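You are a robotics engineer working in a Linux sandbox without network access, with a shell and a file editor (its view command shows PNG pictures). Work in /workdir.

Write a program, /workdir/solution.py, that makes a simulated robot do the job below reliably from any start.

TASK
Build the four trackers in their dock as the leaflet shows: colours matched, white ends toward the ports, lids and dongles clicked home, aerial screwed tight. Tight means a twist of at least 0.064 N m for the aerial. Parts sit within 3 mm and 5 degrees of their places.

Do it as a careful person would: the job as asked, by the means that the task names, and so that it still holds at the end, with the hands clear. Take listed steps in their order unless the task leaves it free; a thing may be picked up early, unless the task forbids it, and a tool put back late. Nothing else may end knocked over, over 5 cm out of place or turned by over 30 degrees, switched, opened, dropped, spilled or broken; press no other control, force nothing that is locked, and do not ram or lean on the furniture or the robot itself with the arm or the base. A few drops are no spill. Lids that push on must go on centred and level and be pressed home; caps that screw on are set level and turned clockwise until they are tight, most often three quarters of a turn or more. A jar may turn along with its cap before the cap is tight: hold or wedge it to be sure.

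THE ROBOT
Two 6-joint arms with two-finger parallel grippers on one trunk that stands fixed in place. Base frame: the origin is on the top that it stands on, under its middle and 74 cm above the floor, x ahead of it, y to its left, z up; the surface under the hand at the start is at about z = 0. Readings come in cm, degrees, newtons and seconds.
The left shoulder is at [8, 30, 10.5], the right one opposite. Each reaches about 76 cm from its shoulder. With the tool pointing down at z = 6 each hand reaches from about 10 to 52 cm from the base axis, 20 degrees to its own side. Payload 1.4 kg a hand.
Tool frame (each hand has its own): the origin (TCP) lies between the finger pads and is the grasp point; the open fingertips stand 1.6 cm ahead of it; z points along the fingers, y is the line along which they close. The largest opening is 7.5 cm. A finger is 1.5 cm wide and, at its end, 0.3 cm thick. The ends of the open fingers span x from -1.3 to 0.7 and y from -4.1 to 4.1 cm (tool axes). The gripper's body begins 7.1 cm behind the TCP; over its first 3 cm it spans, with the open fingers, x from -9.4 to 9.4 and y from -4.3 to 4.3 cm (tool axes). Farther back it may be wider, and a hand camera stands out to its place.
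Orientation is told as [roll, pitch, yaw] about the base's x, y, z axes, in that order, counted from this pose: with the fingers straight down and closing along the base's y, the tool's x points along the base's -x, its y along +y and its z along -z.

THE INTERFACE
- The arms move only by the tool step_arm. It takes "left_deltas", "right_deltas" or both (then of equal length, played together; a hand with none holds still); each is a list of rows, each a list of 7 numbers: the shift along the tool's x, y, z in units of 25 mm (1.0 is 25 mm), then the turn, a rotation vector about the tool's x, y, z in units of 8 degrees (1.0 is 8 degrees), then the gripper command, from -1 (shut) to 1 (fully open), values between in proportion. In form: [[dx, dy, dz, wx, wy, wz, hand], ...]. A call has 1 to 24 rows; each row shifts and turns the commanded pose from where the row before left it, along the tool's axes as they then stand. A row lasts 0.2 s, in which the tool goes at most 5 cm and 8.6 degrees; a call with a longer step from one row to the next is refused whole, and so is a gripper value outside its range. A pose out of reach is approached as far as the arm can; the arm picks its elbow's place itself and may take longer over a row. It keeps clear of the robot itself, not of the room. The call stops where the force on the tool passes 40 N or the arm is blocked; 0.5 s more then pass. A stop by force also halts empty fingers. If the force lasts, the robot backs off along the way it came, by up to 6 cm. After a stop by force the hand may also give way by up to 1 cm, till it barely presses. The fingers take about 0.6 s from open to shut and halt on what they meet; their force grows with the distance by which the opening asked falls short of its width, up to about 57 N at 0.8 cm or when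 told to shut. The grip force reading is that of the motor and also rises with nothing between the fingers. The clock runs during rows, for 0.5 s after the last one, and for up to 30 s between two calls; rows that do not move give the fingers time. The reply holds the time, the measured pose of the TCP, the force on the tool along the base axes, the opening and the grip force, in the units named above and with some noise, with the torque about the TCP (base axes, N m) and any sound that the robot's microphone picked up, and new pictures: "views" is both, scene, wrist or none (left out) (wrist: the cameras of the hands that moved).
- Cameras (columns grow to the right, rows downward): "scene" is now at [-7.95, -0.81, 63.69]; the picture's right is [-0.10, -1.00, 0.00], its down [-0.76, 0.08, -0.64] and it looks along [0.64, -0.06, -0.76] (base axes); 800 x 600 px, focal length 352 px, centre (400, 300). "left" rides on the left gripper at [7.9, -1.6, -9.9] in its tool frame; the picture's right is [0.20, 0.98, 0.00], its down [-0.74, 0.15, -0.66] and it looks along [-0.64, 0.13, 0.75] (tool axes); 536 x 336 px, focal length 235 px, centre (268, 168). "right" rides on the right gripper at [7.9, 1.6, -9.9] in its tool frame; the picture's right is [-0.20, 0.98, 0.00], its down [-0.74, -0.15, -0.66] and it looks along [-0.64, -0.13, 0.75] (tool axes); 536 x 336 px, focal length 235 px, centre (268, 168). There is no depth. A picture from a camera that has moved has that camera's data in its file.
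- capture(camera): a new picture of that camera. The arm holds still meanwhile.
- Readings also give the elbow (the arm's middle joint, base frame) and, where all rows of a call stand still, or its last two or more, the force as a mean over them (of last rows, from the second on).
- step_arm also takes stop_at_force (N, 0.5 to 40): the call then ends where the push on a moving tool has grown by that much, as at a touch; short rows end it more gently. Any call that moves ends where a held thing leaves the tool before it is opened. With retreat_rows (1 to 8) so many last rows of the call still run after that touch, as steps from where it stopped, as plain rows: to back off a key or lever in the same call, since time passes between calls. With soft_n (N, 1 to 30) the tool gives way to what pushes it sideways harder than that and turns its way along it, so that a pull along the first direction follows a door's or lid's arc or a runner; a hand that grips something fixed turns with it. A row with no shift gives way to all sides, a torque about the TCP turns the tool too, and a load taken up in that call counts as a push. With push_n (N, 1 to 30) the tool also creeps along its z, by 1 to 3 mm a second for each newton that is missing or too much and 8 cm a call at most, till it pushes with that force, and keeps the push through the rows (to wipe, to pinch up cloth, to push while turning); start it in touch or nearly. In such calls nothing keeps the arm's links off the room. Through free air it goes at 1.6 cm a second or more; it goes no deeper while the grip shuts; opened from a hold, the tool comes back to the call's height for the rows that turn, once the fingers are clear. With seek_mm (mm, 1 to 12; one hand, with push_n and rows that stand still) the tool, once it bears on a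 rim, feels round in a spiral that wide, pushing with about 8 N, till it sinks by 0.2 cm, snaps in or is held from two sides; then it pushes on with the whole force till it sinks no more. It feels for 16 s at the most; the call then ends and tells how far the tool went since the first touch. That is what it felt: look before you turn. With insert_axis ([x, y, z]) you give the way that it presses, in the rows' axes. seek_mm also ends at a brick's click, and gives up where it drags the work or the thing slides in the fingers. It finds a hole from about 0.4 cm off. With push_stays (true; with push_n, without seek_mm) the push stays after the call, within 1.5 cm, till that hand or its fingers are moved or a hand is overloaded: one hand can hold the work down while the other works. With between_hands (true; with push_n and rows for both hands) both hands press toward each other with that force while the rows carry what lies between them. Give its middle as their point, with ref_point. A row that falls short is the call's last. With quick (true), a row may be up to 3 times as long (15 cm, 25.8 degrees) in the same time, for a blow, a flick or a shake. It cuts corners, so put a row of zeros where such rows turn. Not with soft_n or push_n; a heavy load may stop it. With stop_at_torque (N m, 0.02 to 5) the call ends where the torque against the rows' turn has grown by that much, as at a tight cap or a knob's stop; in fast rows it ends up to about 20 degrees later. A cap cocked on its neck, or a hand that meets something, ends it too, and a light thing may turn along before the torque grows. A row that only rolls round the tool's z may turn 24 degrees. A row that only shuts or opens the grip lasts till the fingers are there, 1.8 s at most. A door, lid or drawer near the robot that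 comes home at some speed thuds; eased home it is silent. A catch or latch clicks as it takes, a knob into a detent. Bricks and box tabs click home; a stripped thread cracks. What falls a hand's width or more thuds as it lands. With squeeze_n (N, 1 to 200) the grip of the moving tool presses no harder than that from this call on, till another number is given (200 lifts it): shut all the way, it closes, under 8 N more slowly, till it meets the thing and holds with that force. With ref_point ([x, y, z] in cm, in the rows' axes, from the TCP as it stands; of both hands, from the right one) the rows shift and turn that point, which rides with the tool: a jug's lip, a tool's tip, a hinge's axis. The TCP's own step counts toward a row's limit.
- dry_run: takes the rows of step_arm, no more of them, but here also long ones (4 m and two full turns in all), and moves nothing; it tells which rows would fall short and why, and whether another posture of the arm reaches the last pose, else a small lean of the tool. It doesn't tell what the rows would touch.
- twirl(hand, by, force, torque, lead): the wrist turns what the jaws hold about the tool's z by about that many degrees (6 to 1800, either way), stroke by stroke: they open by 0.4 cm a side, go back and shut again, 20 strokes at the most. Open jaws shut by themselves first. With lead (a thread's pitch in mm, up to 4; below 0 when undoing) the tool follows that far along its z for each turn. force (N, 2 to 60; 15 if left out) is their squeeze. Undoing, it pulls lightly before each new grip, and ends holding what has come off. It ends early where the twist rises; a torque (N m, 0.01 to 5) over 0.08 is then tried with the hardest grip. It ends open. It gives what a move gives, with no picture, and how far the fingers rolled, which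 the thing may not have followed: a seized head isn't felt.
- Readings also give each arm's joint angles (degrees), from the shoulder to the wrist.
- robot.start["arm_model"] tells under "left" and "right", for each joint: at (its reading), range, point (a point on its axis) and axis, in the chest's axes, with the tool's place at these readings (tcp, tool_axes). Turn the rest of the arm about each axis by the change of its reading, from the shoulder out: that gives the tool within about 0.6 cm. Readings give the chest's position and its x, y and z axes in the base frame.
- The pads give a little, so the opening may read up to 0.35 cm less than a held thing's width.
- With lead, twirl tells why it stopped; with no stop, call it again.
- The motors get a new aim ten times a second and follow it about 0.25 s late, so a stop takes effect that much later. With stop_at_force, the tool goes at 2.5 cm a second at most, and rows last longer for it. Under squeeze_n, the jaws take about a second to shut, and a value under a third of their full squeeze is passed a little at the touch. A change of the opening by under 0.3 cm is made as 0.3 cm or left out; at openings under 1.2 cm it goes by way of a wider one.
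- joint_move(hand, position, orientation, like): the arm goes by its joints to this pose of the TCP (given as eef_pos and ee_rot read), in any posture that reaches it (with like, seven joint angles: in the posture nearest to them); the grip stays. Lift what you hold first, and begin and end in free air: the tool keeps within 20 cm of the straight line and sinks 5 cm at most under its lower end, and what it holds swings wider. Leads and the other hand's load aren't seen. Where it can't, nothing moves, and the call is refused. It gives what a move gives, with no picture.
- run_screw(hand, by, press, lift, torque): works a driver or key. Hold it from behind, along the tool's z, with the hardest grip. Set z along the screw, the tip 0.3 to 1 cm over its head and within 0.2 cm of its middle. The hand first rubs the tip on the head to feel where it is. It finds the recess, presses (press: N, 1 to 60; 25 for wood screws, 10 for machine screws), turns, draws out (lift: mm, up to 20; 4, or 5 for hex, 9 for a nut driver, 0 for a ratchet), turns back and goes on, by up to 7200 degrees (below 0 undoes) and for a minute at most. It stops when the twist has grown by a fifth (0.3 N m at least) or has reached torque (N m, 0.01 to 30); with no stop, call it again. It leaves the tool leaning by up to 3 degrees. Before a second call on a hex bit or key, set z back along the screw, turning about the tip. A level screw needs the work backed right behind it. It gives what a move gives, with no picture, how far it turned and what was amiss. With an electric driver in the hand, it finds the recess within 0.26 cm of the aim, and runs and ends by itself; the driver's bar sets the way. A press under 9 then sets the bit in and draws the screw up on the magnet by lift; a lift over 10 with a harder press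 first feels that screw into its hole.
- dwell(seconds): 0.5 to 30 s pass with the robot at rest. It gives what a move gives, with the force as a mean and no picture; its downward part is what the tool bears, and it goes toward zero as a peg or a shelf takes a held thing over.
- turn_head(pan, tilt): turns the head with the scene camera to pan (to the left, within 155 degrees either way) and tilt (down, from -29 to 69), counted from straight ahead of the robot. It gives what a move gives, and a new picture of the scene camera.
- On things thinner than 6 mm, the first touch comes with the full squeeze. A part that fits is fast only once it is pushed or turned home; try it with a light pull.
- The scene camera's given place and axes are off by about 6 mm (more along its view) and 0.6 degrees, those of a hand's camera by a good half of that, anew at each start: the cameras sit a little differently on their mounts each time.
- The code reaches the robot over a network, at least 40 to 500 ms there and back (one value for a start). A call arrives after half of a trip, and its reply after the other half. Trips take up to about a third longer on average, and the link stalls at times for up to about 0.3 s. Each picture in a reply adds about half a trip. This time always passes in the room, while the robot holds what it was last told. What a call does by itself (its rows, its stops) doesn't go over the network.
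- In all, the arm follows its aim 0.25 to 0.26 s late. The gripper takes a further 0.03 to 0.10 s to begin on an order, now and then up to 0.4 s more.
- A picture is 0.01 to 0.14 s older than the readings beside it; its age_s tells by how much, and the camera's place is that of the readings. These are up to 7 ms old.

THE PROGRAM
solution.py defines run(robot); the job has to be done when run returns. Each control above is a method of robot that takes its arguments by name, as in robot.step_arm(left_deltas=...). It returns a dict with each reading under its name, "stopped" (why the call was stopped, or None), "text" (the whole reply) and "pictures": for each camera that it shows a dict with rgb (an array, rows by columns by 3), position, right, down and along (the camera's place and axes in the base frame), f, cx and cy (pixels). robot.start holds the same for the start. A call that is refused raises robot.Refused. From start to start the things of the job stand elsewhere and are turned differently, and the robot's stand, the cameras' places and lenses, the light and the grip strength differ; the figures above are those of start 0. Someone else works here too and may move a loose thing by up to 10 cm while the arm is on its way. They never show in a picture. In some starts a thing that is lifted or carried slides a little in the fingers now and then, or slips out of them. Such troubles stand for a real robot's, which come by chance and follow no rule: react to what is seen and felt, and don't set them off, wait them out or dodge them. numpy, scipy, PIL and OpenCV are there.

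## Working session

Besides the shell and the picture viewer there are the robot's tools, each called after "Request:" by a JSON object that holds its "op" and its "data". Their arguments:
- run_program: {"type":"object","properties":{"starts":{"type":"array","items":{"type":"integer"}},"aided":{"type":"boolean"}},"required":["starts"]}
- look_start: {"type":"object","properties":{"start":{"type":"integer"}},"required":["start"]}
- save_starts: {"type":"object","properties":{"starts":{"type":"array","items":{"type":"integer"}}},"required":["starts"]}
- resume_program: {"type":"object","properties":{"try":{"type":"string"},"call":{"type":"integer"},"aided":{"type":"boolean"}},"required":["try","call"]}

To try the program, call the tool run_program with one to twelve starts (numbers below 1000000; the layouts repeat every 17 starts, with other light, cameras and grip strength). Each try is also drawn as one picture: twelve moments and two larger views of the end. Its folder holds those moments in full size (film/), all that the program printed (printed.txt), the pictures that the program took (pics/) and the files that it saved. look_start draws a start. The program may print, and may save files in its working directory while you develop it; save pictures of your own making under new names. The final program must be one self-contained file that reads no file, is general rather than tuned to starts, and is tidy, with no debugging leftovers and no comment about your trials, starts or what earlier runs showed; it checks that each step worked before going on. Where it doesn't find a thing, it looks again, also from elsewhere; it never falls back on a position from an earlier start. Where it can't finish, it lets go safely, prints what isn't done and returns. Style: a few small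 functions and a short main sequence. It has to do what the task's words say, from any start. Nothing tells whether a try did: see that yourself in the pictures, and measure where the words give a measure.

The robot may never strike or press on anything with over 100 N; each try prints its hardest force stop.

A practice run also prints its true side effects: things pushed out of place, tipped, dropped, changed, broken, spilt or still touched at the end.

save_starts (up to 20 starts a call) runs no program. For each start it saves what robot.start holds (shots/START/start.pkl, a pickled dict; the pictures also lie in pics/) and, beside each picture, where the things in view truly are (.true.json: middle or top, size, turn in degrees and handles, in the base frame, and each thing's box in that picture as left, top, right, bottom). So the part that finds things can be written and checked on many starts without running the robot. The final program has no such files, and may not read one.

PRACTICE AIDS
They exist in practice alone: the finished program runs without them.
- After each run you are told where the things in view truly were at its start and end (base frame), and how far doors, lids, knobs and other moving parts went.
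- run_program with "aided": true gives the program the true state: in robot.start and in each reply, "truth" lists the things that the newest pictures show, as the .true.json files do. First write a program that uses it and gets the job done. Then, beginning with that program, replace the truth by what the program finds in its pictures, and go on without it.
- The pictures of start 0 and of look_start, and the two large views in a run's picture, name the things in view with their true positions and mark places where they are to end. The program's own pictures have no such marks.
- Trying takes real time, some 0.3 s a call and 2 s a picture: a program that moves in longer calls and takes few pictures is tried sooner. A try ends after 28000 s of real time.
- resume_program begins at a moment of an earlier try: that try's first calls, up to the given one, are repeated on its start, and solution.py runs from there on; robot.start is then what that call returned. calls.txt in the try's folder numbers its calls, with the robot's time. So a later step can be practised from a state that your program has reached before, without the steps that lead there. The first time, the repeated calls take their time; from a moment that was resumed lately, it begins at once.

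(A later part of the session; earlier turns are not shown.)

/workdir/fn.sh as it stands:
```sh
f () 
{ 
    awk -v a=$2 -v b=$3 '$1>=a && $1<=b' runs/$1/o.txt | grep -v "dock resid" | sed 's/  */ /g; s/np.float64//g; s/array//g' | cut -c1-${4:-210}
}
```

View /workdir/v/a.png

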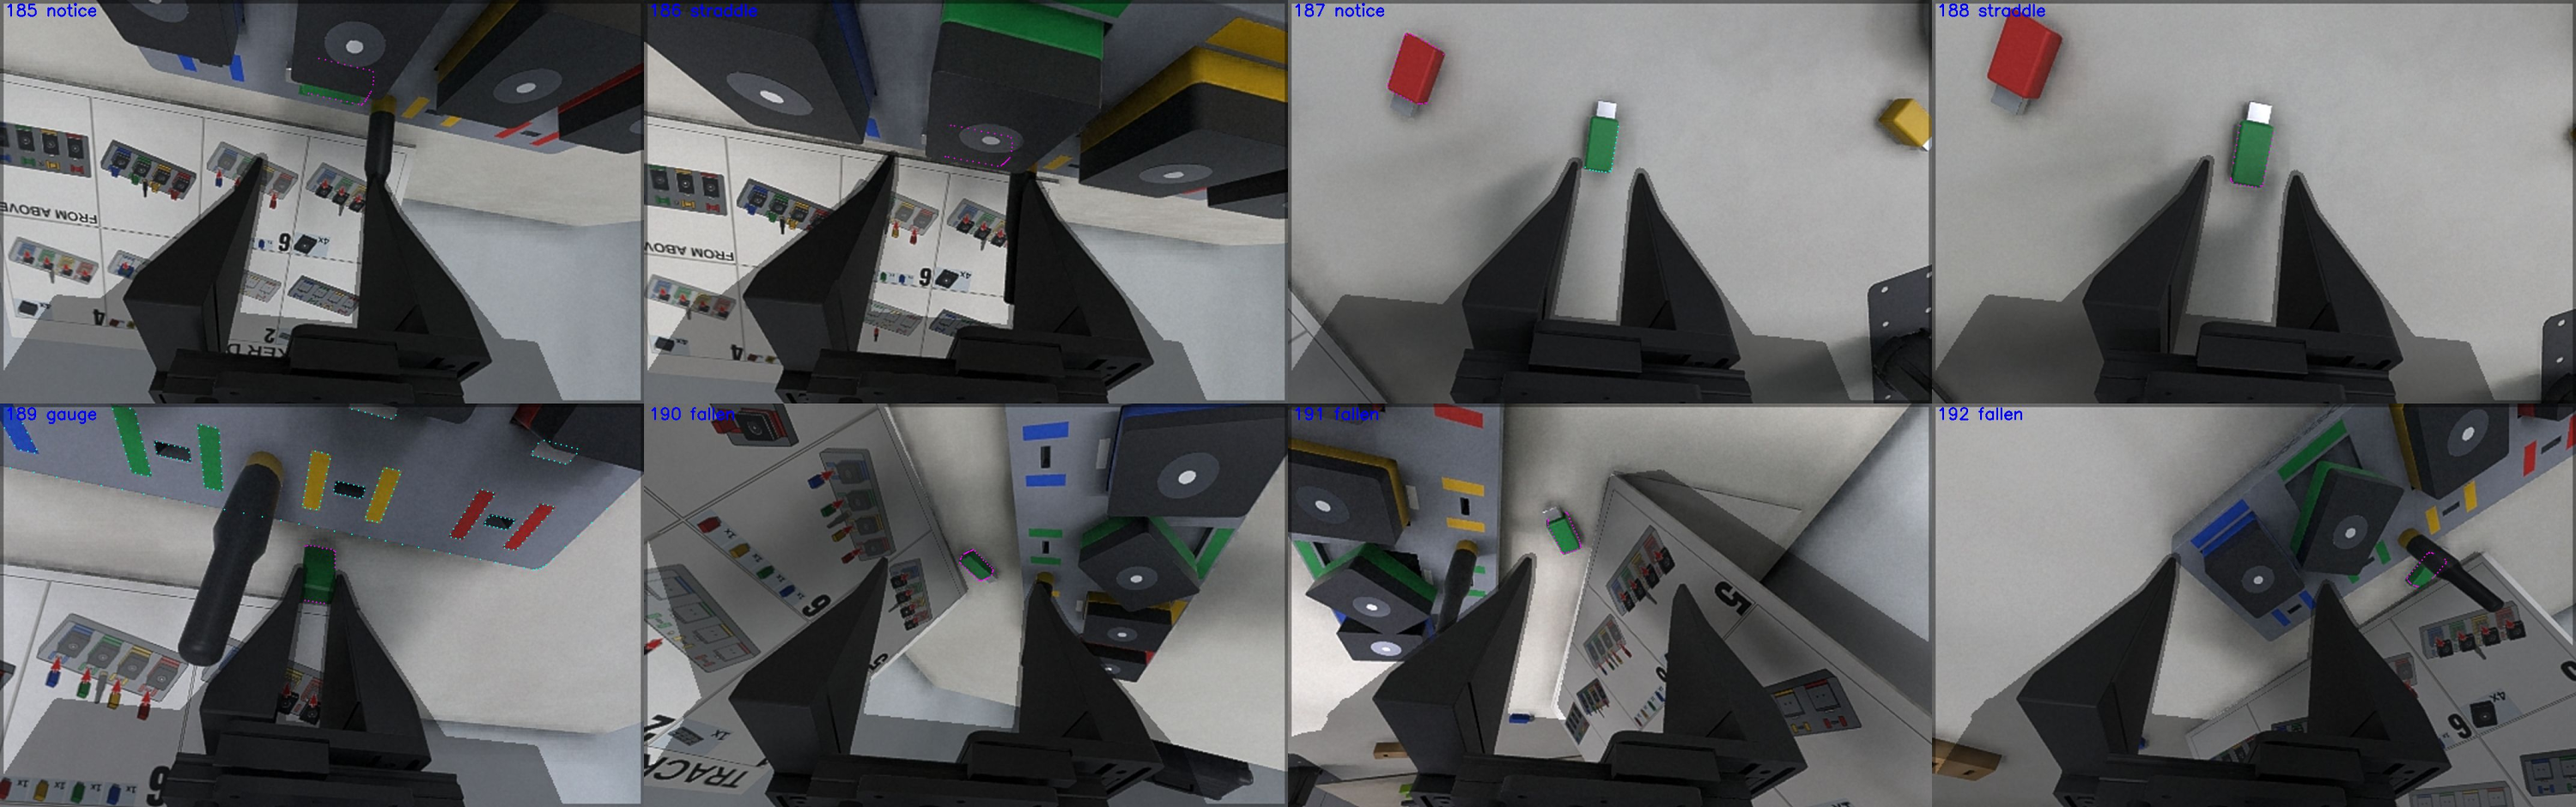

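```bash
cd /workdir && cat src/6_plan.py
```

```text
# ---------------------------------------------------------------- Choosing an arm, a grasp and a way

Grasp = namedtuple('Grasp', 'T width yaw tilt')  # T: the tool's pose in the thing's frame
# `goal` is a pose in the dock's frame or, with `aside`, one on the table; `final` is what the grasp has become by then.
Move = namedtuple('Move', 'cost arm thing grasp final goal aside', defaults=[False])
TILTS = (0, -8, 8, -16, 16, -24, 24, -31, 31, -38, 38)
SLANTS = [-40, -14, -.4, 0], [40, 14, .4, .3]  # the bounds of skew, lean, slide and lift
NEVER = 1e3


def grasp_of(thing, yaw, tilt):
    """The fingers close along the thing's y at yaw 0; with a tilt above 0 the hand leans away from its camera."""
    half = thing.model.half
    height = SEATS[thing.kind].grip - half[2] + .55 * abs(np.sin(np.radians(tilt))) * (thing.kind != 'dongle')
    return Grasp(shift(z=height) @ turn('z', yaw) @ DOWN @ turn('y', tilt) @ inv(TIP), 2 * half[int(yaw % 180 == 0)], yaw, tilt)


def upright_grasps(thing, tilts=TILTS):
    return [grasp_of(thing, yaw, tilt) for yaw in range(0, 360, 45 if thing.kind == 'aerial' else 90) for tilt in tilts]


def lying_grasps(thing):
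    """Grasps of a lying dongle by its rear, from which its plug can be swung down."""
    grasps = [grasp_of(thing, yaw, s * tilt) for yaw in range(0, 360, 90) for s in (1, -1) for tilt in (57, 66, 78, 90)]
    deeper = shift(*[0, 0, .3] - .15 * thing.T[2, :3])
    return [grasp._replace(T=deeper @ grasp.T) for grasp in grasps if (thing.T @ grasp.T)[2, 2] < -.75]


def side_grasps(thing, tilts):
    """Grasps by the middle of a thing, or by the aerial's sleeve, whichever face it lies on."""
    foot, grasps = shift(z=-1.5 * (thing.kind == 'aerial')) @ inv(thing.levelled()), []
    half = abs(foot[:3, :3].T) @ thing.model.half
    for yaw, tilt in product(range(0, 360, 90), tilts):
        tips = foot @ shift(z=max(.35 + .55 * abs(np.sin(np.radians(tilt))), half[2] - .2, 2 * half[2] - 1.1)) @ turn('z', yaw)
        grasps.append(Grasp(tips @ DOWN @ turn('y', tilt) @ inv(TIP), 2 * half[int(yaw % 180 == 0)], yaw, tilt))
    return [grasp for grasp in grasps if grasp.width < 6.4]


def toward_ends(thing, grasp):
    """A grasp moved to either end of a thing."""
    along = np.cross(thing.T[2, :3], grasp.T[:3, 1])
    reach = max(0, abs(along) @ thing.model.half - (1.3 if thing.kind == 'dongle' else .8)) * (thing.kind != 'aerial')
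    return [grasp._replace(T=shift(*s * reach * along) @ grasp.T) for s in (1, -1)]


def slanted(thing, grasp, skew, lean, slide, lift):
    """A grasp turned about the vertical, leant along the way that it closes, and shifted; the fingers square the thing again."""
    tool, (a, b) = thing.T @ grasp.T, np.radians([abs(skew), abs(lean)])
    tips = shift(*apply(tool, TIP[:3, 3])) @ turn('z', np.degrees(np.arctan2(-tool[0, 1], tool[1, 1])))
    across = 2 * abs(inv(thing.T) @ tips @ turn('z', skew))[:3, 1] @ thing.model.half
    width = min(across, (grasp.width + (2.3 + 2 * abs(slide)) * np.sin(a)) / np.cos(a)) + np.sin(b)
    slant = tips @ turn('z', skew) @ shift(slide, 0, lift + np.sin(b) * width / 2) @ turn('x', lean) @ inv(tips)
    return grasp._replace(T=inv(thing.T) @ slant @ tool, width=width)


def effort(arm, tool, blocks, opening, high):
    """What it costs to come down to a tool pose from a height: more with tilt, near limits and near obstacles."""
    postures = [arm.over(tool, z) for z in (0, .7, high / 2, high)]
    room = min(map(slack, postures))
    if room < 2.5:
        return 2 * NEVER - room
    if (gap := arm.clearance(postures[0], blocks, opening)) < -.05:
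        return NEVER - 200 * gap
    gap = min(arm.clearance(q, blocks, opening) for q in postures[1:])
    own = min(arm.self_clearance(q, opening) for q in postures)
    stretched = max(0, 22 + BEND - postures[0][2]) / 2.5
    tight = stretched + max(0, 14 - room) ** 2 / 30 + 12 * max(0, .6 - gap) + 10 * max(0, 1.3 - own) ** 2
    return NEVER * (gap < .1 or own < -.7) + (np.arccos(-tool[2, 2].clip(-1, 1)) / .25) ** 2 + tight


def berth(thing):
    """How much wider than a thing the fingers open to take it, and from how far above they come."""
    return (3.2, 7.5) if thing.kind == 'aerial' else (1.2, 5)


def pick_effort(arm, thing, grasp, blocks, wider=0.):
    spare, high = berth(thing)
    sunk = max(0, abs(thing.T[2, :3]) @ thing.model.half - thing.T[2, 3])  # then the table seems that much too low as well
    tool = shift(z=sunk) @ thing.T @ grasp.T
    blind = arm.blind(shift(z=1.6) @ tool, apply(tool, TIP[:3, 3]) + [0, 0, .5], blocks)
    return effort(arm, tool, blocks, grasp.width + spare + wider, high) + 6 * blind


def endings(cell, thing, place):
    """The moves that would bring a thing to a place in the dock, if it could be picked up so."""
    seat, moves = SEATS[thing.kind], []
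    for arm in cell.arms:
        blocks = cell.obstacles(arm, but=thing)
        for grasp in upright_grasps(thing):
            tool = shift(z=seat.rest) @ cell.dock @ place @ grasp.T
            cost = effort(arm, tool, blocks, grasp.width + seat.spare, seat.rim - seat.rest + 2.5) + cell.whim()
            cost += 3 * (thing.kind == 'dongle' and arm.blind(shift(z=1) @ tool, apply(tool, TIP[:3, 3]), blocks))
            pressed = arm.solve(tool, [0, 0, -max(seat.push, 4)], apply(tool, TIP[:3, 3]))
            if cost < NEVER and slack(pressed) > 0 and arm.self_clearance(pressed, grasp.width) > .4:
                for angle in seat.turns:
                    final = grasp_of(thing, grasp.yaw + angle, grasp.tilt)
                    moves.append(Move(cost, arm, thing, final, final, place @ turn('z', -angle)))
    moves.sort(key=lambda move: move.cost)
    if thing.kind == 'dongle' and thing.T[2, 2] < .7:
        return [move._replace(grasp=grasp, cost=move.cost + (abs(grasp.tilt) - 57) / 5) for move in moves
                for grasp in lying_grasps(thing) if grasp.yaw == move.final.yaw % 360]
    return moves


def tilt_of(held):
    """The tilt of the grasp in which a part has this pose in the tool's frame."""
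    return np.degrees(np.arctan2(held[0, 2], -held[2, 2]))


def swing(wall, held, end, lean, thickness):
    """Tool poses that swing a dongle down against a wall: its lean goes to 0, and its tilt in the fingers to `end`."""
    start, poses = tilt_of(held), []
    way, (sideways, _, length) = np.sign(start - end), apply(turn('y', start) @ inv(PAD) @ held, [0, 0, -2.2])
    for k in np.linspace(0, 1, 6):
        sin, cos = np.sin(np.radians(lean * (1 - k))), np.cos(np.radians(lean * (1 - k)))
        out = max(length * sin + .21 * cos, (length - 1.1) * sin + thickness * cos) - (way * sideways + .15 * k) * cos
        tilt = start + k * (end - start) - way * lean * (1 - k)
        poses.append(wall @ shift(0, out, .7 + length * cos) @ turn('z', -90 * way) @ DOWN @ turn('y', tilt) @ inv(PAD))
    return poses


def wall_of(dock, angle):
    """The foot of the middle of one of the dock's sides; y points out."""
    return dock @ turn('z', angle) @ shift(0, DOCK.half[int(angle % 180 == 0)], -DOCK_TOP)


def plan_swing(cell, move, held):
    """The best place along the dock's sides to stand a held dongle up: the wall's pose and the tool's."""
    walls = [wall_of(cell.dock, angle) @ shift(x) for angle in range(0, 360, 90)
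             for x in (np.arange(-12, 13, 3) if angle % 180 == 0 else (-4, 0, 4))]
    blocks, thickness, options = cell.obstacles(move.arm, but=move.thing), 1.48 - move.grasp.width / 2, []
    for wall, lean in product(walls, np.minimum([60, 45, 72], abs(tilt_of(held) - move.final.tilt) + np.array([0, -12, 12]))):
        poses = swing(wall, held, move.final.tilt, max(lean, 5), thickness)
        room = min(slack(move.arm.solve(T)) for T in (poses[0], poses[-1]))
        if room > 4 and distances(apply(wall, [[0, 1.8, 1], [0, 3.6, 1]]), blocks).min() > 1.6:
            options.append((max(0, 20 - room) + max(0, lean - 60) + 60 * (1 + poses[0][2, 2]) + cell.whim(), wall, poses))
    for _, wall, poses in sorted(options, key=lambda option: option[0]):
        ends = shift(*1.5 * wall[:3, 1]) @ poses[0], poses[0], poses[3], poses[-1], wall @ shift(0, 2, -1) @ inv(wall) @ poses[-1]
        if all(effort(move.arm, T, blocks, move.grasp.width + .8, 3.5) < 12 for T in ends):
            if not move.arm.blind(ends[-1], apply(ends[-1], TIP[:3, 3]), blocks):
                return wall, poses


def cheapest(cell, thing, ends, but):
    """The best of these endings for which a thing can be picked up where it is."""
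    blocks, picks, moves = {arm: cell.obstacles(arm, but) for arm in cell.arms}, {}, []
    for move in ends:
        if move.cost < min((m.cost + 4 for m in moves), default=NEVER):
            key = move.arm, move.grasp.yaw % 360, move.grasp.tilt
            if key not in picks:
                picks[key] = pick_effort(move.arm, thing, move.grasp, blocks[move.arm])
            moves.append(move._replace(cost=move.cost + picks[key]))
    for move in sorted(moves, key=lambda move: move.cost)[:12]:
        if move.cost < NEVER and (move.grasp.tilt == move.final.tilt or plan_swing(cell, move, inv(move.grasp.T))):
            return move


def free_spots(cell, thing):
    """Places and headings in the middle of the table where a thing could be set down, the likelier ones first."""
    spots = grid(np.arange(12, 50, 2.5), np.arange(-36, 37, 3), [1])
    room = distances(spots, cell.obstacles(cell.arms[0], but=thing)).min(0) - norm(sorted(thing.model.half)[1:])
    spots = spots[(room > 1) & (apply(inv(cell.leaflet), spots)[:, 1] < -5)]
    options = [(norm(spot - [28, 0, 0]) + rng.uniform(0, 25), *spot[:2], yaw) for spot in spots for yaw in range(0, 360, 30)]
    return [shift(x, y) @ turn('z', yaw) for _, x, y, yaw in sorted(options)]


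def lifts(cell, thing):
    """Picks that only lift a thing to put it down elsewhere. Where no square grasp is easy, the best ones are slanted at random."""
    blocks = {arm: cell.obstacles(arm, but=thing) for arm in cell.arms}

    def pick(arm, square, slant, extra):
        grasp = slanted(thing, square, *slant)
        cost = extra + abs(slant) @ [.25, .7, 3, 8] + pick_effort(arm, thing, grasp, blocks[arm]) + NEVER * (grasp.width > 6.4)
        return Move(cost + cell.whim(), arm, thing, grasp, square, thing.levelled(), aside=True), slant, extra

    squares = (upright_grasps if thing.T[2, 2] > .7 else side_grasps)(thing, (*TILTS, -45, -52))
    tried = [pick(arm, square, np.zeros(4), 0) for arm, square in product(cell.arms, squares)]
    if min(move.cost for move, *_ in tried) > 8:
        tried += [pick(move.arm, end, slant, 5) for move, slant, _ in tried for end in toward_ends(thing, move.final)]
    for good_enough in range(8, 24, 2):
        if min(move.cost for move, *_ in tried) > good_enough:
            tried += [pick(move.arm, move.final, np.clip(rng.normal(slant, [15, 5, .3, .1]), *SLANTS), extra)
                      for move, slant, extra in sorted(tried, key=lambda entry: entry[0].cost)[:60] for _ in range(5)]
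    return [move for move, *_ in tried if move.cost < NEVER]


def flips(cell, thing, but):
    """Picks that turn a thing a quarter nearer to upright: the hand leans one way to take it, the other way to put it down."""
    blocks, level, moves = {arm: cell.obstacles(arm, but) for arm in cell.arms}, thing.levelled(), []
    for arm, grasp in product(cell.arms, side_grasps(thing, (40, 45, 50))):
        rest = Thing(thing.name, turn('y', -90 * np.sign(grasp.tilt)) @ turn('z', -grasp.yaw) @ level).levelled()
        lowest = min(apply(rest @ grasp.T, arm.spread(grasp.width + berth(thing)[0]))[:, 2] - arm.balls[:, 3])
        if rest[2, 2] > level[2, 2] + .5 and abs(rest[2, 1]) < .5 and lowest > -.04:
            cost = pick_effort(arm, thing, grasp, blocks[arm]) + cell.whim()
            moves += [Move(cost, arm, thing, grasp, grasp, rest, aside=True)] * bool(cost < NEVER)
    return moves


def set_aside(cell, thing, picks, onward, good_enough):
    """Joins one of these picks with a place on the table, from where `onward` gives the cost of going on."""
    blocks, moves = {arm: cell.obstacles(arm, but=thing) for arm in cell.arms}, []
    picks = sorted(picks, key=lambda pick: pick.cost)[:8]
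    for spot in free_spots(cell, thing)[:300 if picks else 0]:
        cost, i = min((pick.cost + pick_effort(pick.arm, Thing(thing.name, spot @ pick.goal), pick.final, blocks[pick.arm]), i)
                      for i, pick in enumerate(picks))
        if cost < NEVER and (cost := cost + onward(Thing(thing.name, spot @ picks[i].goal))) < NEVER:
            moves.append(picks[i]._replace(cost=cost, goal=spot @ picks[i].goal))
            if len(moves) == 12 or cost < picks[0].cost + good_enough:
                break
    return min(moves, key=lambda move: move.cost, default=None)


def rescue(cell, thing):
    """A move that lays a fallen thing on the table, turned further toward upright where that can be done."""
    onward = lambda there: min((move.cost for move in flips(cell, there, thing)), default=NEVER) if there.upset() else 0
    return (set_aside(cell, thing, flips(cell, thing, thing) if thing.upset() else [], onward, 15)
            or set_aside(cell, thing, lifts(cell, thing), onward, 15))


def spare_port_endings(cell, thing, place):
    """Moves that stand a dongle in another free port, where it can be taken by its other faces."""
    for port in (place_of('dongle', colour) for colour in BAYS):
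        there = Thing(thing.name, cell.dock @ port)
        if norm(port - place) > 1 and all(norm(t.T[:3, 3] - port[:3, 3]) > 1 for t in cell.fitted):
            if cheapest(cell, there, endings(cell, there, place), thing):
                yield from endings(cell, thing, port)


def awkwardness(cell, jobs):
    """What it would cost to fill these places in the dock, leaving the picking aside."""
    return sum(min([40] + [move.cost for move in endings(cell, Thing(name, cell.dock @ place), place)]) for name, place in jobs)


def plan_slide(cell, jobs):
    """The best way to push the dock a little along, if that eases these jobs: an arm, its pose, the direction and how far."""
    home, options = cell.dock, [(awkwardness(cell, jobs) - 3, None)]
    for angle, length in product(range(0, 360, 90), (2, 3.5)):
        wall, front = wall_of(home, angle), wall_of(home, angle + 180)
        way, breadth = front[:3, 1], DOCK.half[int(angle % 180 != 0)]
        swept = apply(front, grid(np.linspace(-breadth, breadth, 30), [length / 2, length], [1]))
        if distances(swept, cell.obstacles(cell.arms[0])).min() > .5:
            pushes = [(arm, wall @ shift(0, 1.5, .9) @ turn('z', yaw) @ DOWN @ turn('y', tilt) @ inv(TIP))
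                      for arm, yaw, tilt in product(cell.arms, range(0, 360, 30), (0, -16, 16))]
            costs = np.array([effort(arm, T, cell.obstacles(arm), 0, 4) for arm, T in pushes])
            cell.dock = shift(*length * way) @ home
            costs += [effort(arm, shift(*length * way) @ T, cell.obstacles(arm), 0, 4) for arm, T in pushes]
            options.append((costs.min() / 4 + length + awkwardness(cell, jobs), (*pushes[costs.argmin()], way, length)))
            cell.dock = home
    return min(options, key=lambda option: option[0])[1]


def plan(cell, things, place):
    """The next move toward filling a place in the dock with one of these things."""
    options = []
    for thing in things:
        if thing.perched or thing.upset():
            options.append((0, rescue(cell, thing), thing, []))
            continue
        ends = endings(cell, thing, place)
        if thing.kind == 'dongle' and thing.T[2, 2] < .7 and not (ends and ends[0].cost < 8):
            ends += [move._replace(cost=move.cost + 6) for move in spare_port_endings(cell, thing, place)]
        ends.sort(key=lambda move: move.cost)
        move = cheapest(cell, thing, ends, thing)
        options.append((move.cost + 10 * (1 - thing.quality) if move else NEVER - thing.quality, move, thing, ends))
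    for cost, move, thing, ends in sorted(options, key=lambda option: option[0]):
        if ends and not (move and move.cost < ends[0].cost + 10):
            onward = lambda there: getattr(cheapest(cell, there, ends, thing), 'cost', NEVER)
            aside = set_aside(cell, thing, lifts(cell, thing), onward, ends[0].cost + 2)
            move = aside if aside and not (move and move.cost < aside.cost + 4) else move
        if move:
            return move
        cell.distrust(thing)
    raise Trouble('no arm can bring it to its place')
```

```bash
cd /workdir && cat src/2_things.py
```

```text
# ---------------------------------------------------------------- What the things look like

class Prism:
    """An upright prism with rounded corners: 'solid', a 'hole' in those before it, or 'paint' on them."""

    def __init__(self, kind, colour, centre, half, z0, z1, corner=0., shiny=False):
        self.kind, self.colour, self.shiny = kind, np.array(colour, float), shiny
        steps = np.linspace(0, np.pi / 2, 6 if corner > .35 else 3)
        angles = (np.arange(4)[:, None] * np.pi / 2 + steps).ravel()
        signs = np.repeat([[1, 1], [-1, 1], [-1, -1], [1, -1]], len(steps), 0)
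        ring = centre + signs * (np.array(half) - corner) + corner * np.c_[np.cos(angles), np.sin(angles)]
        ring = ring[norm(ring - np.roll(ring, 1, 0), axis=1) > 1e-6]
        after = np.roll(ring, -1, 0)
        out = unit((after - ring)[:, ::-1] * [1, -1])
        self.normals = np.vstack([np.c_[out, np.zeros(len(out))], [0, 0, 1], [0, 0, -1]])
        self.offsets = np.r_[(out * ring).sum(1), z1, -z0]
        self.lines = [(np.r_[a, z1], np.r_[b, z1]) for a, b in zip(ring, after)]
        if kind != 'paint':
            self.lines += [(np.r_[a, z0], np.r_[b, z0]) for a, b in zip(ring, after)]
            self.lines += [(np.r_[a, z0], np.r_[a, z1]) for a in ring]

    def span(self, eye, rays):
        """Where rays enter and leave the prism."""
        slope = rays @ self.normals.T
        t = (self.offsets - self.normals @ eye) / np.where(abs(slope) < 1e-9, 1e-9, slope)
        return np.where(slope < 0, t, -1e9).max(1), np.where(slope < 0, 1e9, t).min(1)


class Model:
    """A body of prisms, with points along its edges; shiny prisms have none, as they may be lighter or darker than the table."""

    def __init__(self, half, *prisms):
        self.half, self.prisms = np.array(half), prisms
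        samples = []
        for a, b in (line for prism in prisms if not prism.shiny for line in prism.lines):
            length = norm(b - a)
            n = int(min(length / .22 + .5, 6 + length))
            samples += [(a + (i + .5) / n * (b - a), (b - a) / length) for i in range(n)]
        self.points, self.tangents = np.array(samples).transpose(1, 0, 2)

    def cast(self, T, eye, rays):
        """The depth and the colour that rays meet."""
        eye, rays = apply(inv(T), eye), rays @ T[:3, :3]
        depth, colour = np.full(len(rays), 1e6), np.ones((len(rays), 3))
        for prism in self.prisms:
            enter, leave = prism.span(eye, rays)
            if prism.kind == 'solid':
                hit = (0 < enter) & (enter < np.minimum(leave, depth))
            else:
                hit = (enter <= depth + 1e-3) & (depth - 1e-3 <= leave)
            depth[hit] = {'solid': enter, 'hole': leave, 'paint': depth}[prism.kind][hit]
            colour[hit] = prism.colour
        return depth, colour


def paint(colour, centre, half, z, corner=0.):
    return Prism('paint', colour, centre, half, z - .01, z, corner)


def rod(colour, radius, z0, z1):
    return Prism('solid', colour, (0, 0), (radius, radius), z0, z1, radius)


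# Colours are relative to the table's.
HUES = {'red': (.78, .2, .2), 'yellow': (1.02, .8, .19), 'green': (.19, .6, .31), 'blue': (.2, .35, .84)}
WHITE, GREY, BLACK, WOOD = (1.06, 1.08, 1.14), (.62, .68, .78), (.19, .2, .22), (.78, .57, .35)
BAYS = {'red': -10.5, 'yellow': -3.5, 'green': 3.5, 'blue': 10.5}
PLUG = 'solid', (.62, .64, .68), (0, 0), (.59, .21), -2.2, -1.1
DOCK_TOP, BAY_Y, PORT_Y = 2.6, -2.2, 4.4


def dock_model():
    """The dock's origin is the middle of its top."""
    prisms = [Prism('solid', GREY, (0, 0), (14.46, 6.485), -2.5, 0, .5)]
    for colour, x in BAYS.items():
        prisms += [paint(HUES[colour], (x + s * 1.425, PORT_Y), (.37, 1.195), 0) for s in (-1, 1)]
        prisms += [paint(HUES[colour], (x, -5.9), (2.19, .39), 0), paint(WHITE, (x, 1.345), (.815, .267), 0),
                   Prism('hole', BLACK, (x, PORT_Y), (.625, .254), -1, 0), Prism('hole', GREY, (x, BAY_Y), (2.25, 3.04), -.5, 0)]
    return Model((14.46, 6.485, DOCK_TOP), *prisms)


def part_model(kind, colour):
    """A part's origin is the middle of its box; white ends are toward +y, a dongle's plug toward -z."""
    hue = np.array(HUES.get(colour, BLACK))
    if kind == 'shell':
        return Model((2.18, 2.99, .925), Prism('solid', hue, (0, 0), (2.18, 2.99), -.925, .565, .3),
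                     Prism('solid', hue, (0, 0), (1.83, 2.66), .565, .925, .2),
                     Prism('hole', hue * .6, (0, -.2), (1.555, 2.07), 0, .925),
                     paint(WHITE, (0, 2.265), (1.225, .3), .925), paint((.12, .29, .18), (0, -.2), (1.19, 1.7), 0))
    if kind == 'battery':
        return Model((1.48, 1.98, .785), Prism('solid', (.26, .27, .3), (0, -.44), (1.48, 1.54), -.785, .785),
                     Prism('solid', WHITE, (0, 1.54), (1.48, .44), -.785, .785),
                     paint((.42, .43, .46), (0, -.4), (1.05, .8), .785))
    if kind == 'lid':
        return Model((2.18, 2.98, .705), Prism('solid', BLACK, (0, 0), (2.18, 2.98), -.705, .705, .3),
                     Prism('hole', BLACK, (0, 0), (1.9, 2.7), -.705, .4),
                     paint((.33, .35, .41), (0, 0), (1.12, 1.12), .705, 1.12), paint(WHITE, (0, 0), (.33, .33), .705, .33))
    if kind == 'dongle':
        return Model((.89, .59, 2.2), Prism('solid', hue, (0, 0), (.88, .58), -.98, 2.08, .2),
                     Prism('solid', hue, (0, 0), (.76, .46), -1.1, 2.2, .14),
                     Prism(*PLUG, shiny=True))
    if kind == 'aerial':
        return Model((.76, .76, 4.25), rod((.62, .42, .12), .79, -4.25, -3.25), rod(BLACK, .75, -3.25, .35),
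                     rod(BLACK, .5, .35, 2.25), rod(BLACK, .44, 2.25, 4.1))
    return Model((4.65, 7.2, .9), Prism('solid', WOOD, (-2.85, 0), (1.8, 7.2), -.9, .9),
                 Prism('solid', WOOD, (1.8, 0), (2.85, 2), -.9, -.4),
                 *(Prism('hole', BLACK, (-2.85, y), (.65, .28), 0, .9) for y in (-5.4, -1.8, 1.8, 5.4)))


DOCK = dock_model()
STOCK = {('rack', None): 1, ('aerial', None): 1, ('lid', None): 4, ('battery', None): 4,
         **{(kind, colour): 1 for kind in ('shell', 'dongle') for colour in HUES}}
MODELS = {name: part_model(*name) for name in STOCK}
AERIAL, SOCKET = ('aerial', None), shift(2.65, 0, 3.95)  # where it stands in the rack
SLIM, PRINTED = ('aerial', 'dongle'), ('battery', 'lid')
Seat = namedtuple('Seat', [
    'y', 'z',  # the part's place in the dock
    'rest', 'rim',  # how far over its place it rests unpressed, and first meets a rim
    'corner',  # the corner of its foot that finds the rim; below zero, from outside
    'grip', 'spare',  # how far over its foot the fingertips go, and how far they open to let go
    'push', 'turns'])  # the least push that clicks it home, and the turns that leave it the same
SEATS = {'aerial': Seat(PORT_Y, 4.25, .28, .76, (0, 0), 2, 2, 0, range(0, 360, 45)),
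         'shell': Seat(BAY_Y, .425, 0, .5, (2.18, 2.99), .8, .7, 0, [0]),
         'battery': Seat(BAY_Y - .2, 1.285, 0, .85, (1.48, 1.98), 1, .7, 0, [0]),
         'lid': Seat(BAY_Y, 1.8, .03, .25, (-1.9, -2.7), .5, .7, 22, [0, 180]),
         'dongle': Seat(PORT_Y, 1.3, .55, .9, (.6, .22), 3.5, .35, 16, [0, 180])}
# The leaflet's board (origin: the middle of its foot; y runs up it): patches of ink and of blank paper.
BOARD = turn('x', 60)
INK = np.vstack([grid(np.linspace(-18.5, .5, 8), [28.5]), grid([-17.5, -15, -12.5, 3, 5, 7, 13, 15, 17], [18.7]),
                 grid([-17.5, -15, -12.5, 3, 5.5, 8, 13, 15.5, 18], [5.9])])
PAPER = np.vstack([grid([5, 9, 13, 17], [28.5]), grid([-17, -13, -7, -3, 3, 7, 13, 17], [1.8, 14.6]),
                   grid([-17, -13, -7, -3, 3, 7, 13, 17], [22.8]), grid([3, 7, 13, 17], [10])])


def place_of(kind, colour):
    """Where a part belongs, in the dock's frame."""
    return shift(BAYS.get(colour, 0), SEATS[kind].y, SEATS[kind].z)


def twins(kind):
    """Turns of a part that a picture hardly tells apart."""
    if kind == 'battery':
        return [about([0, -.44, 0], turn('z', yaw)) for yaw in (0, 90, 180, 270)]
    return [np.eye(4)] + {'dongle': [about([0, 0, .55], DOWN)], 'shell': [turn('z', 180)]}.get(kind, [])


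class Thing:
    def __init__(self, name, T, quality=1.):
        self.name, self.kind, self.model, self.T, self.quality = name, name[0], MODELS[name], T, quality
        self.perched = False  # it has fallen on top of something

    def upset(self):
        """Tells if it has to be turned over before it can be fitted."""
        return self.T[2, 2] < (-.7 if self.kind == 'dongle' else .7)

    def levelled(self):
        """Its pose when set down at the origin on the face that is lowest now."""
        up = self.T[2, :3]
        axis = np.eye(3)[abs(up).argmax()] * np.sign(up[abs(up).argmax()])
        return shift(z=abs(axis) @ self.model.half) @ inv(frame([0, 0, 0], np.roll(axis, 1), axis))

    def overlaps(self, other):
        same_sort = (self.kind == 'rack') == (other.kind == 'rack')
        return same_sort and norm(self.T[:2, 3] - other.T[:2, 3]) < .85 * (self.model.half[0] + other.model.half[0])

    def blocks(self):
        T = self.T
        if self.kind == 'aerial':
            return [block(T @ shift(0, 0, -1.9), [0, 0, 1.9], .78), block(T @ shift(0, 0, 2), [0, 0, 1.8], .46)]
        if self.kind == 'rack':
            return [block(T @ shift(-2.85), [1.8, 7.2, .9]), block(T @ shift(1.8, 0, -.65), [2.85, 2, .25])]
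        return [block(T, self.model.half)]


def resting_poses(name):
    """The ways in which a thing may lie on the table, before it is turned about the vertical; the usual one first."""
    half = MODELS[name].half
    upright, on_side = shift(z=half[2]), shift(z=half[0]) @ turn('y', 90)
    return {'dongle': [shift(z=half[1]) @ turn('x', 90), on_side, upright], 'aerial': [shift(z=.6) @ upright, on_side],
            'rack': [upright]}.get(name[0], [upright, upright @ DOWN, on_side, on_side @ DOWN])
```

```bash
cd /workdir && cat off.py t55.py; grep -n "def hand_balls" -A22 src/1_geometry.py
```

```text
"""offline cell from a checkpoint"""
import pickle,time,sys
from prog import *
np.set_printoptions(precision=2,suppress=True,linewidth=200)
def cell_at(run,n):
    d,arms,(loose,fitted),_=pickle.load(open(f'/workdir/runs/{run}/ck/{n}.pkl','rb')); c=Cell.__new__(Cell); c.__dict__.update(d,arms=[],loose=[Thing(*t[:3]) for t in loose],fitted=[Thing(*t[:3]) for t in fitted],focus=None,distrusted=[],visited=[])
    for t,u in zip(c.loose,loose): t.perched=u[3]
    for a in arms:
        x=Arm.__new__(Arm); x.__dict__.update(a,cell=c,balls=hand_balls(a['name'])); c.arms.append(x)
    return c
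from off import *
c=cell_at(sys.argv[1],sys.argv[2]); c.setbacks=1
for name in [('battery',None),('lid',None),('shell','red'),('dongle','red'),AERIAL]:
    for F in FACES[1:]:
        t=Thing(name,F); t.T=shift(22,12)@turn('z',rng.uniform(0,360))@t.levelled(); o=[]
        if not t.upset() or (name==AERIAL and t.T[2,2]<-.5): continue
        c.loose=[u for u in c.loose if norm(u.T[:2,3]-[22,12])>9]
        for i in range(7):
            if not t.upset(): break
            m=rescue(c,t)
            if not m: o.append('NONE'); break
            o.append('%s%d(%.0f)%s'%(m.arm.name[0],m.grasp.tilt,m.cost,m.goal[2,:3].round().astype(int))); t=Thing(name,m.goal)
        print(name[0],F[2,:3].round().astype(int),*o,flush=True)
140:def hand_balls(name):
141-    """Balls (x, y, z, radius, direction in which they open) that stand for a shut hand."""
142-    balls = []
143-    for z in (1.45, .7, -.2, -1.2, -2.2, -3.1, -4, -4.9, -5.8, -6.7, -9):
144-        back, thick = np.interp(-z, [-1.5, 3.1, 4.9], [-.6, -4.9, -8.4]), np.interp(-z, [-1.5, 1.17, 6.7], [.3, .75, 3.06])
145-        r = np.interp(-z, [-1.5, 7], [.1, .45])
146-        for x, y, s in product(np.linspace(back + r, .7 - r, 3 + int(-back / 1.4)), np.linspace(r, thick - r, 2 + (z < -3)), (1, -1)):
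147-            balls.append([x, s * y, z, r, s])
148-    balls += [[*p, .5, 0] for p in grid(np.linspace(-9.4, 1, 7), np.linspace(-4.3, 4.3, 6), [-7.2])]
149-    balls += [[*p, .5, 0] for p in grid([-9.4, -4.2, 1], [-4.3, 0, 4.3], [-10])]
150-    camera = apply(MOUNT[name], [0, 0, -1])
151-    balls += [[*p, 1.2, 0] for p in np.linspace([-2, 0, -11], camera, 7)] + [[*camera, 2.5, 0]]
152-    return np.array(balls + [[-4.4, 0, z, 3.8, 0] for z in (-12, -15, -18)])
153-
154-
155-def block(T, half, radius=0.):
156-    """An obstacle: a box, grown by a radius."""
157-    return np.r_[T[:3, :3].ravel(), T[:3, 3], half, radius]
158-
159-
160-def capsule(a, b, radius):
161-    a, b = np.array(a, float), np.array(b, float)
162-    z = unit(b - a)
```

```bash
cd /workdir && . ./fn.sh; f 066_start259 462 476 170 | grep -v "sight "; echo; f 066_start259 528 565 200 | grep -v "sight "; echo; f 066_start259 872 900 200 | grep -v "sight "; echo;  f 066_start259 1015 1035 200 | grep -v "sight "
```

```text
 462 1465 took w 1.30 of 4.36 41.8
 462 1465 set down [27. 6. 0.7]
 468 1480 plan 0.9s right ('lid', None) [27. 6. 0.7] q1.00 yaw 180 tilt 0 0 cost 0.6 [10.5 -2.2] 
 469 1484 notice im120 gone [] new []
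 470 1487 straddle q0.56 mm [-15.1, 6.0, 0.9] deg [-0.0, -0.0, 0.3] im121
 473 1492 land True 2 open 7.5 mm [0.1, -0.1, 0.9] deg [-0.5, -0.5, -0.1] z/cmd 3.7/-0.3/-1N 2.0/-3.2/0N -0.9/-4.7/0N
 473 1492 straddle moved mm [-15.1, 6.0, 0.9] deg [-0.0, -0.0, 0.3] true-est [-12.1, -8.3, 14.1] yaw 27/-150 tilt 90 landed mm [0.1, -0.1, 0.9] deg [-0.5, -0.5, -0.1]
 474 1494 !! take the fingers did not close on it
 474 1494 !! install the fingers did not close on it
 474 1494 PRINT Trying again: the fingers did not close on it.
 474 1494 recover

 528 1649 FALLEN 7.2s ('lid', None) merit 1.06 table [ 20.47 -32.52 0.7 ] up [0. 0. 1.] from [-7. -2.] true-est [2.3, -2.8, -0.1] yaw -180/0 tilt 180 im136 im137 im138
 534 1676 survey 9 dock mm [-1.2, -0.7, 0.0] deg [0.0, 0.0, 0.4] bdon:1.00 rdon:0.94 gdon:0.91 lid:0.86 ydon:0.85 rac:0.72 lid:0.60 rdon:0.56 lid:0.32
 534 1676 === install ('lid', None) 3.5 real 830s
 534 1676 plan 0.6s right ('lid', None) [ 15.8 -22.7 0.7] q0.86 yaw 270 tilt -8 -8 cost 10.2 [ 3.5 -2.2] 
 535 1684 > step_arm None ["right hand out of reach, approached as far as the arm can: row 13 (row 13: the arm would meet the robot's body; short by 0.7 cm and 1.0 degrees)"] {'right': [0.1, 0.1, 0.1]
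 535 1684 anchor: tool off command mm [-5.2, 3.9, -6.5] deg [-1.4, -0.8, -0.5] lean 8.1
 537 1686 notice im139 gone [] new []
 538 1688 straddle q1.00 mm [-0.4, -0.1, -0.2] deg [-0.0, -0.0, -0.1] im140
 539 1690 > step_arm None ["right hand out of reach, approached as far as the arm can: row 4 (row 4: the arm would meet the robot's body; short by 0.3 cm and 0.0 degrees)"] {'right': [-0.3, 0.7, 0.1]}
 539 1690 anchor: tool off command mm [-4.2, 1.6, -25.6] deg [0.4, -0.4, 0.3] lean 7.3
 539 1690 !! call joint_move was refused: it found no way there; nothing moved
 539 1690 !! anchor joint_move was refused: it found no way there; nothing moved
 539 1690 !! play joint_move was refused: it found no way there; nothing moved
 539 1690 !! land joint_move was refused: it found no way there; nothing moved
 539 1690 !! straddle joint_move was refused: it found no way there; nothing moved
 539 1690 !! take joint_move was refused: it found no way there; nothing moved
 539 1690 !! install joint_move was refused: it found no way there; nothing moved
 539 1690 PRINT Trying again: joint_move was refused: it found no way there; nothing moved.
 539 1690 recover
 549 1722 FALLEN 9.5s ('lid', None) merit 1.01 table [ 15.95 -22.86 0.7 ] up [0. 0. 1.] from [ 0. -0.] true-est [-0.5, 0.6, -0.1] yaw 65/63 tilt 0 im141 im142 im143
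 555 1747 survey 9 dock mm [-1.2, -0.7, 0.0] deg [0.0, 0.0, 0.4] bdon:1.00 gdon:0.89 rdon:0.87 lid:0.85 ydon:0.84 rac:0.66 lid:0.62 rdon:0.56 lid:0.32
 555 1747 === install ('lid', None) 3.5 real 869s
 555 1747 plan 0.4s right ('lid', None) [ 15.8 -22.7 0.7] q0.85 yaw 270 tilt -8 -8 cost 9.7 [ 3.5 -2.2] 
 556 1755 > step_arm None ["right hand out of reach, approached as far as the arm can: row 13 (row 13: the arm would meet the robot's body; short by 0.5 cm and 1.0 degrees)"] {'right': [0.1, -0.2, 0.8
 556 1755 anchor: tool off command mm [-4.8, 4.1, -4.1] deg [-1.2, -1.0, -0.1] lean 8.7
 558 1757 notice im144 gone [] new []
 559 1760 > step_arm None ["right hand out of reach, approached as far as the arm can: row 7 (row 7: the arm would meet the robot's body; short by 0.3 cm and 0.0 degrees)"] {'right': [0.3, -0.5, -0.7]
 559 1760 anchor: tool off command mm [-2.6, 0.6, -8.4] deg [0.3, -0.6, 0.2] lean 7.6
 561 1762 straddle q0.99 mm [-0.5, -0.0, -0.2] deg [0.1, 0.0, -0.2] im145
 562 1763 > step_arm None ["right hand out of reach, approached as far as the arm can: row 1 (row 1: the arm would meet the robot's body; short by 0.3 cm and 0.0 degrees)"] {'right': [-0.7, 0.8, -0.5]
 562 1763 anchor: tool off command mm [-6.2, 1.4, -28.3] deg [0.6, -0.5, 0.3] lean 7.5
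 563 1764 !! play the right arm stopped: out of reach
 563 1764 !! land the right arm stopped: out of reach
 563 1764 !! straddle the right arm stopped: out of reach
 563 1764 !! take the right arm stopped: out of reach
 563 1764 !! install the right arm stopped: out of reach
 563 1764 PRINT Trying again: the right arm stopped: out of reach.
 563 1764 recover

 873 2617 FALLEN 8.4s ('dongle', 'green') merit 0.77 table [ 15.94 -30.37 0.59] up [ 0. -1. 0.] from [ 0. -0.] true-est [0.6, -0.3, 0.1] yaw -166/17 tilt 90 im217 im218 im219
 879 2643 survey 5 dock mm [-1.2, -0.5, 0.0] deg [0.0, 0.0, 0.3] rdon:0.91 ydon:0.88 gdon:0.70 rac:0.67 rdon:0.56
 879 2643 === install ('dongle', 'green') 3.5 real 1336s
 879 2643 plan 1.9s right ('dongle', 'green') [ 15.9 -30.4 0.6] q0.70 yaw 90 tilt 24 24 cost 13.2 ASIDE [27. 3.] up [ 0. -1. 0.]->[ 0. -1. 0.]
 880 2656 > step_arm None ["right hand out of reach, approached as far as the arm can: row 17 (row 17: the arm would meet the robot's body; short by 0.6 cm and 2.0 degrees)"] {'right': [0.4, 0.7, -0.2
 880 2656 anchor: tool off command mm [-4.2, 5.4, -3.0] deg [0.0, -2.3, -2.5] lean 21.7
 881 2657 !! play the right arm stopped: out of reach
 881 2657 !! approach the right arm stopped: out of reach
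 881 2657 !! install the right arm stopped: out of reach
 881 2657 PRINT Trying again: the right arm stopped: out of reach.
 881 2657 recover
 889 2683 FALLEN 9.7s ('dongle', 'green') merit 0.60 table [ 15.94 -30.43 0.59] up [ 0. -1. 0.] from [-0. -0.] true-est [0.6, 0.3, 0.1] yaw -166/16 tilt 90 im220 im221 im222
 896 2713 survey 5 dock mm [-1.1, -0.6, 0.0] deg [0.0, 0.0, 0.3] rdon:0.94 ydon:0.94 gdon:0.70 rac:0.69 rdon:0.56
 896 2713 === install ('dongle', 'green') 3.5 real 1375s
 896 2713 plan 1.2s right ('dongle', 'green') [ 15.9 -30.4 0.6] q0.70 yaw 90 tilt 16 16 cost 16.6 ASIDE [29.5 3. ] up [ 0. -1. 0.]->[ 0. -1. 0.]
 897 2724 > step_arm None ["right hand out of reach, approached as far as the arm can: row 17 (row 17: the arm would meet the robot's body; short by 1.3 cm and 5.0 degrees)"] {'right': [0.5, 1.3, 0.2]
 897 2724 anchor: tool off command mm [-9.3, 6.5, -9.1] deg [-0.9, -3.6, -4.2] lean 12.5
 898 2725 !! play the right arm stopped: out of reach
 898 2725 !! approach the right arm stopped: out of reach
 898 2725 !! install the right arm stopped: out of reach
 898 2725 PRINT Trying again: the right arm stopped: out of reach.
 898 2725 recover

1015 3028 feel_in False mm [-3.3, 1.8, 8.5] deg [0.6, 0.8, 0.4] push 3.5
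1016 3028 gauge 1.00 mm [0.1, 0.3, -0.7] deg [-1.4, -0.0, 0.0] true-est in dock [-1.0, 0.6, 0.6] tilt 2/1 im246 held [-0.18 -0.01 3.12] tilt -12
1022 3049 feel_in True mm [0.0, -1.0, 4.7] deg [-0.3, -0.2, 0.1] push 3.1
1024 3052 > step_arm None ['heard: snap'] {'right': [1.5, 0.6, 16.9]}
1025 3054 click True 2 mm [-0.9, -1.3, -1.2] deg [-0.7, -0.6, 0.1]
1028 3058 INSPECT ('dongle', 'yellow') ok agreed 0.95 mm [0.2, -0.8, -0.9] deg [0.2, -0.4, -0.3] TRUE off [-0.0, -0.4, -1.0] yaw -180 tilt 1 im250
1028 3058 === install ('dongle', 'red') -10.5 real 1575s
1028 3058 !! plan no arm can bring it to its place
1028 3058 !! approach no arm can bring it to its place
1028 3058 !! install no arm can bring it to its place
1028 3058 PRINT Trying again: no arm can bring it to its place.
1028 3058 recover
```

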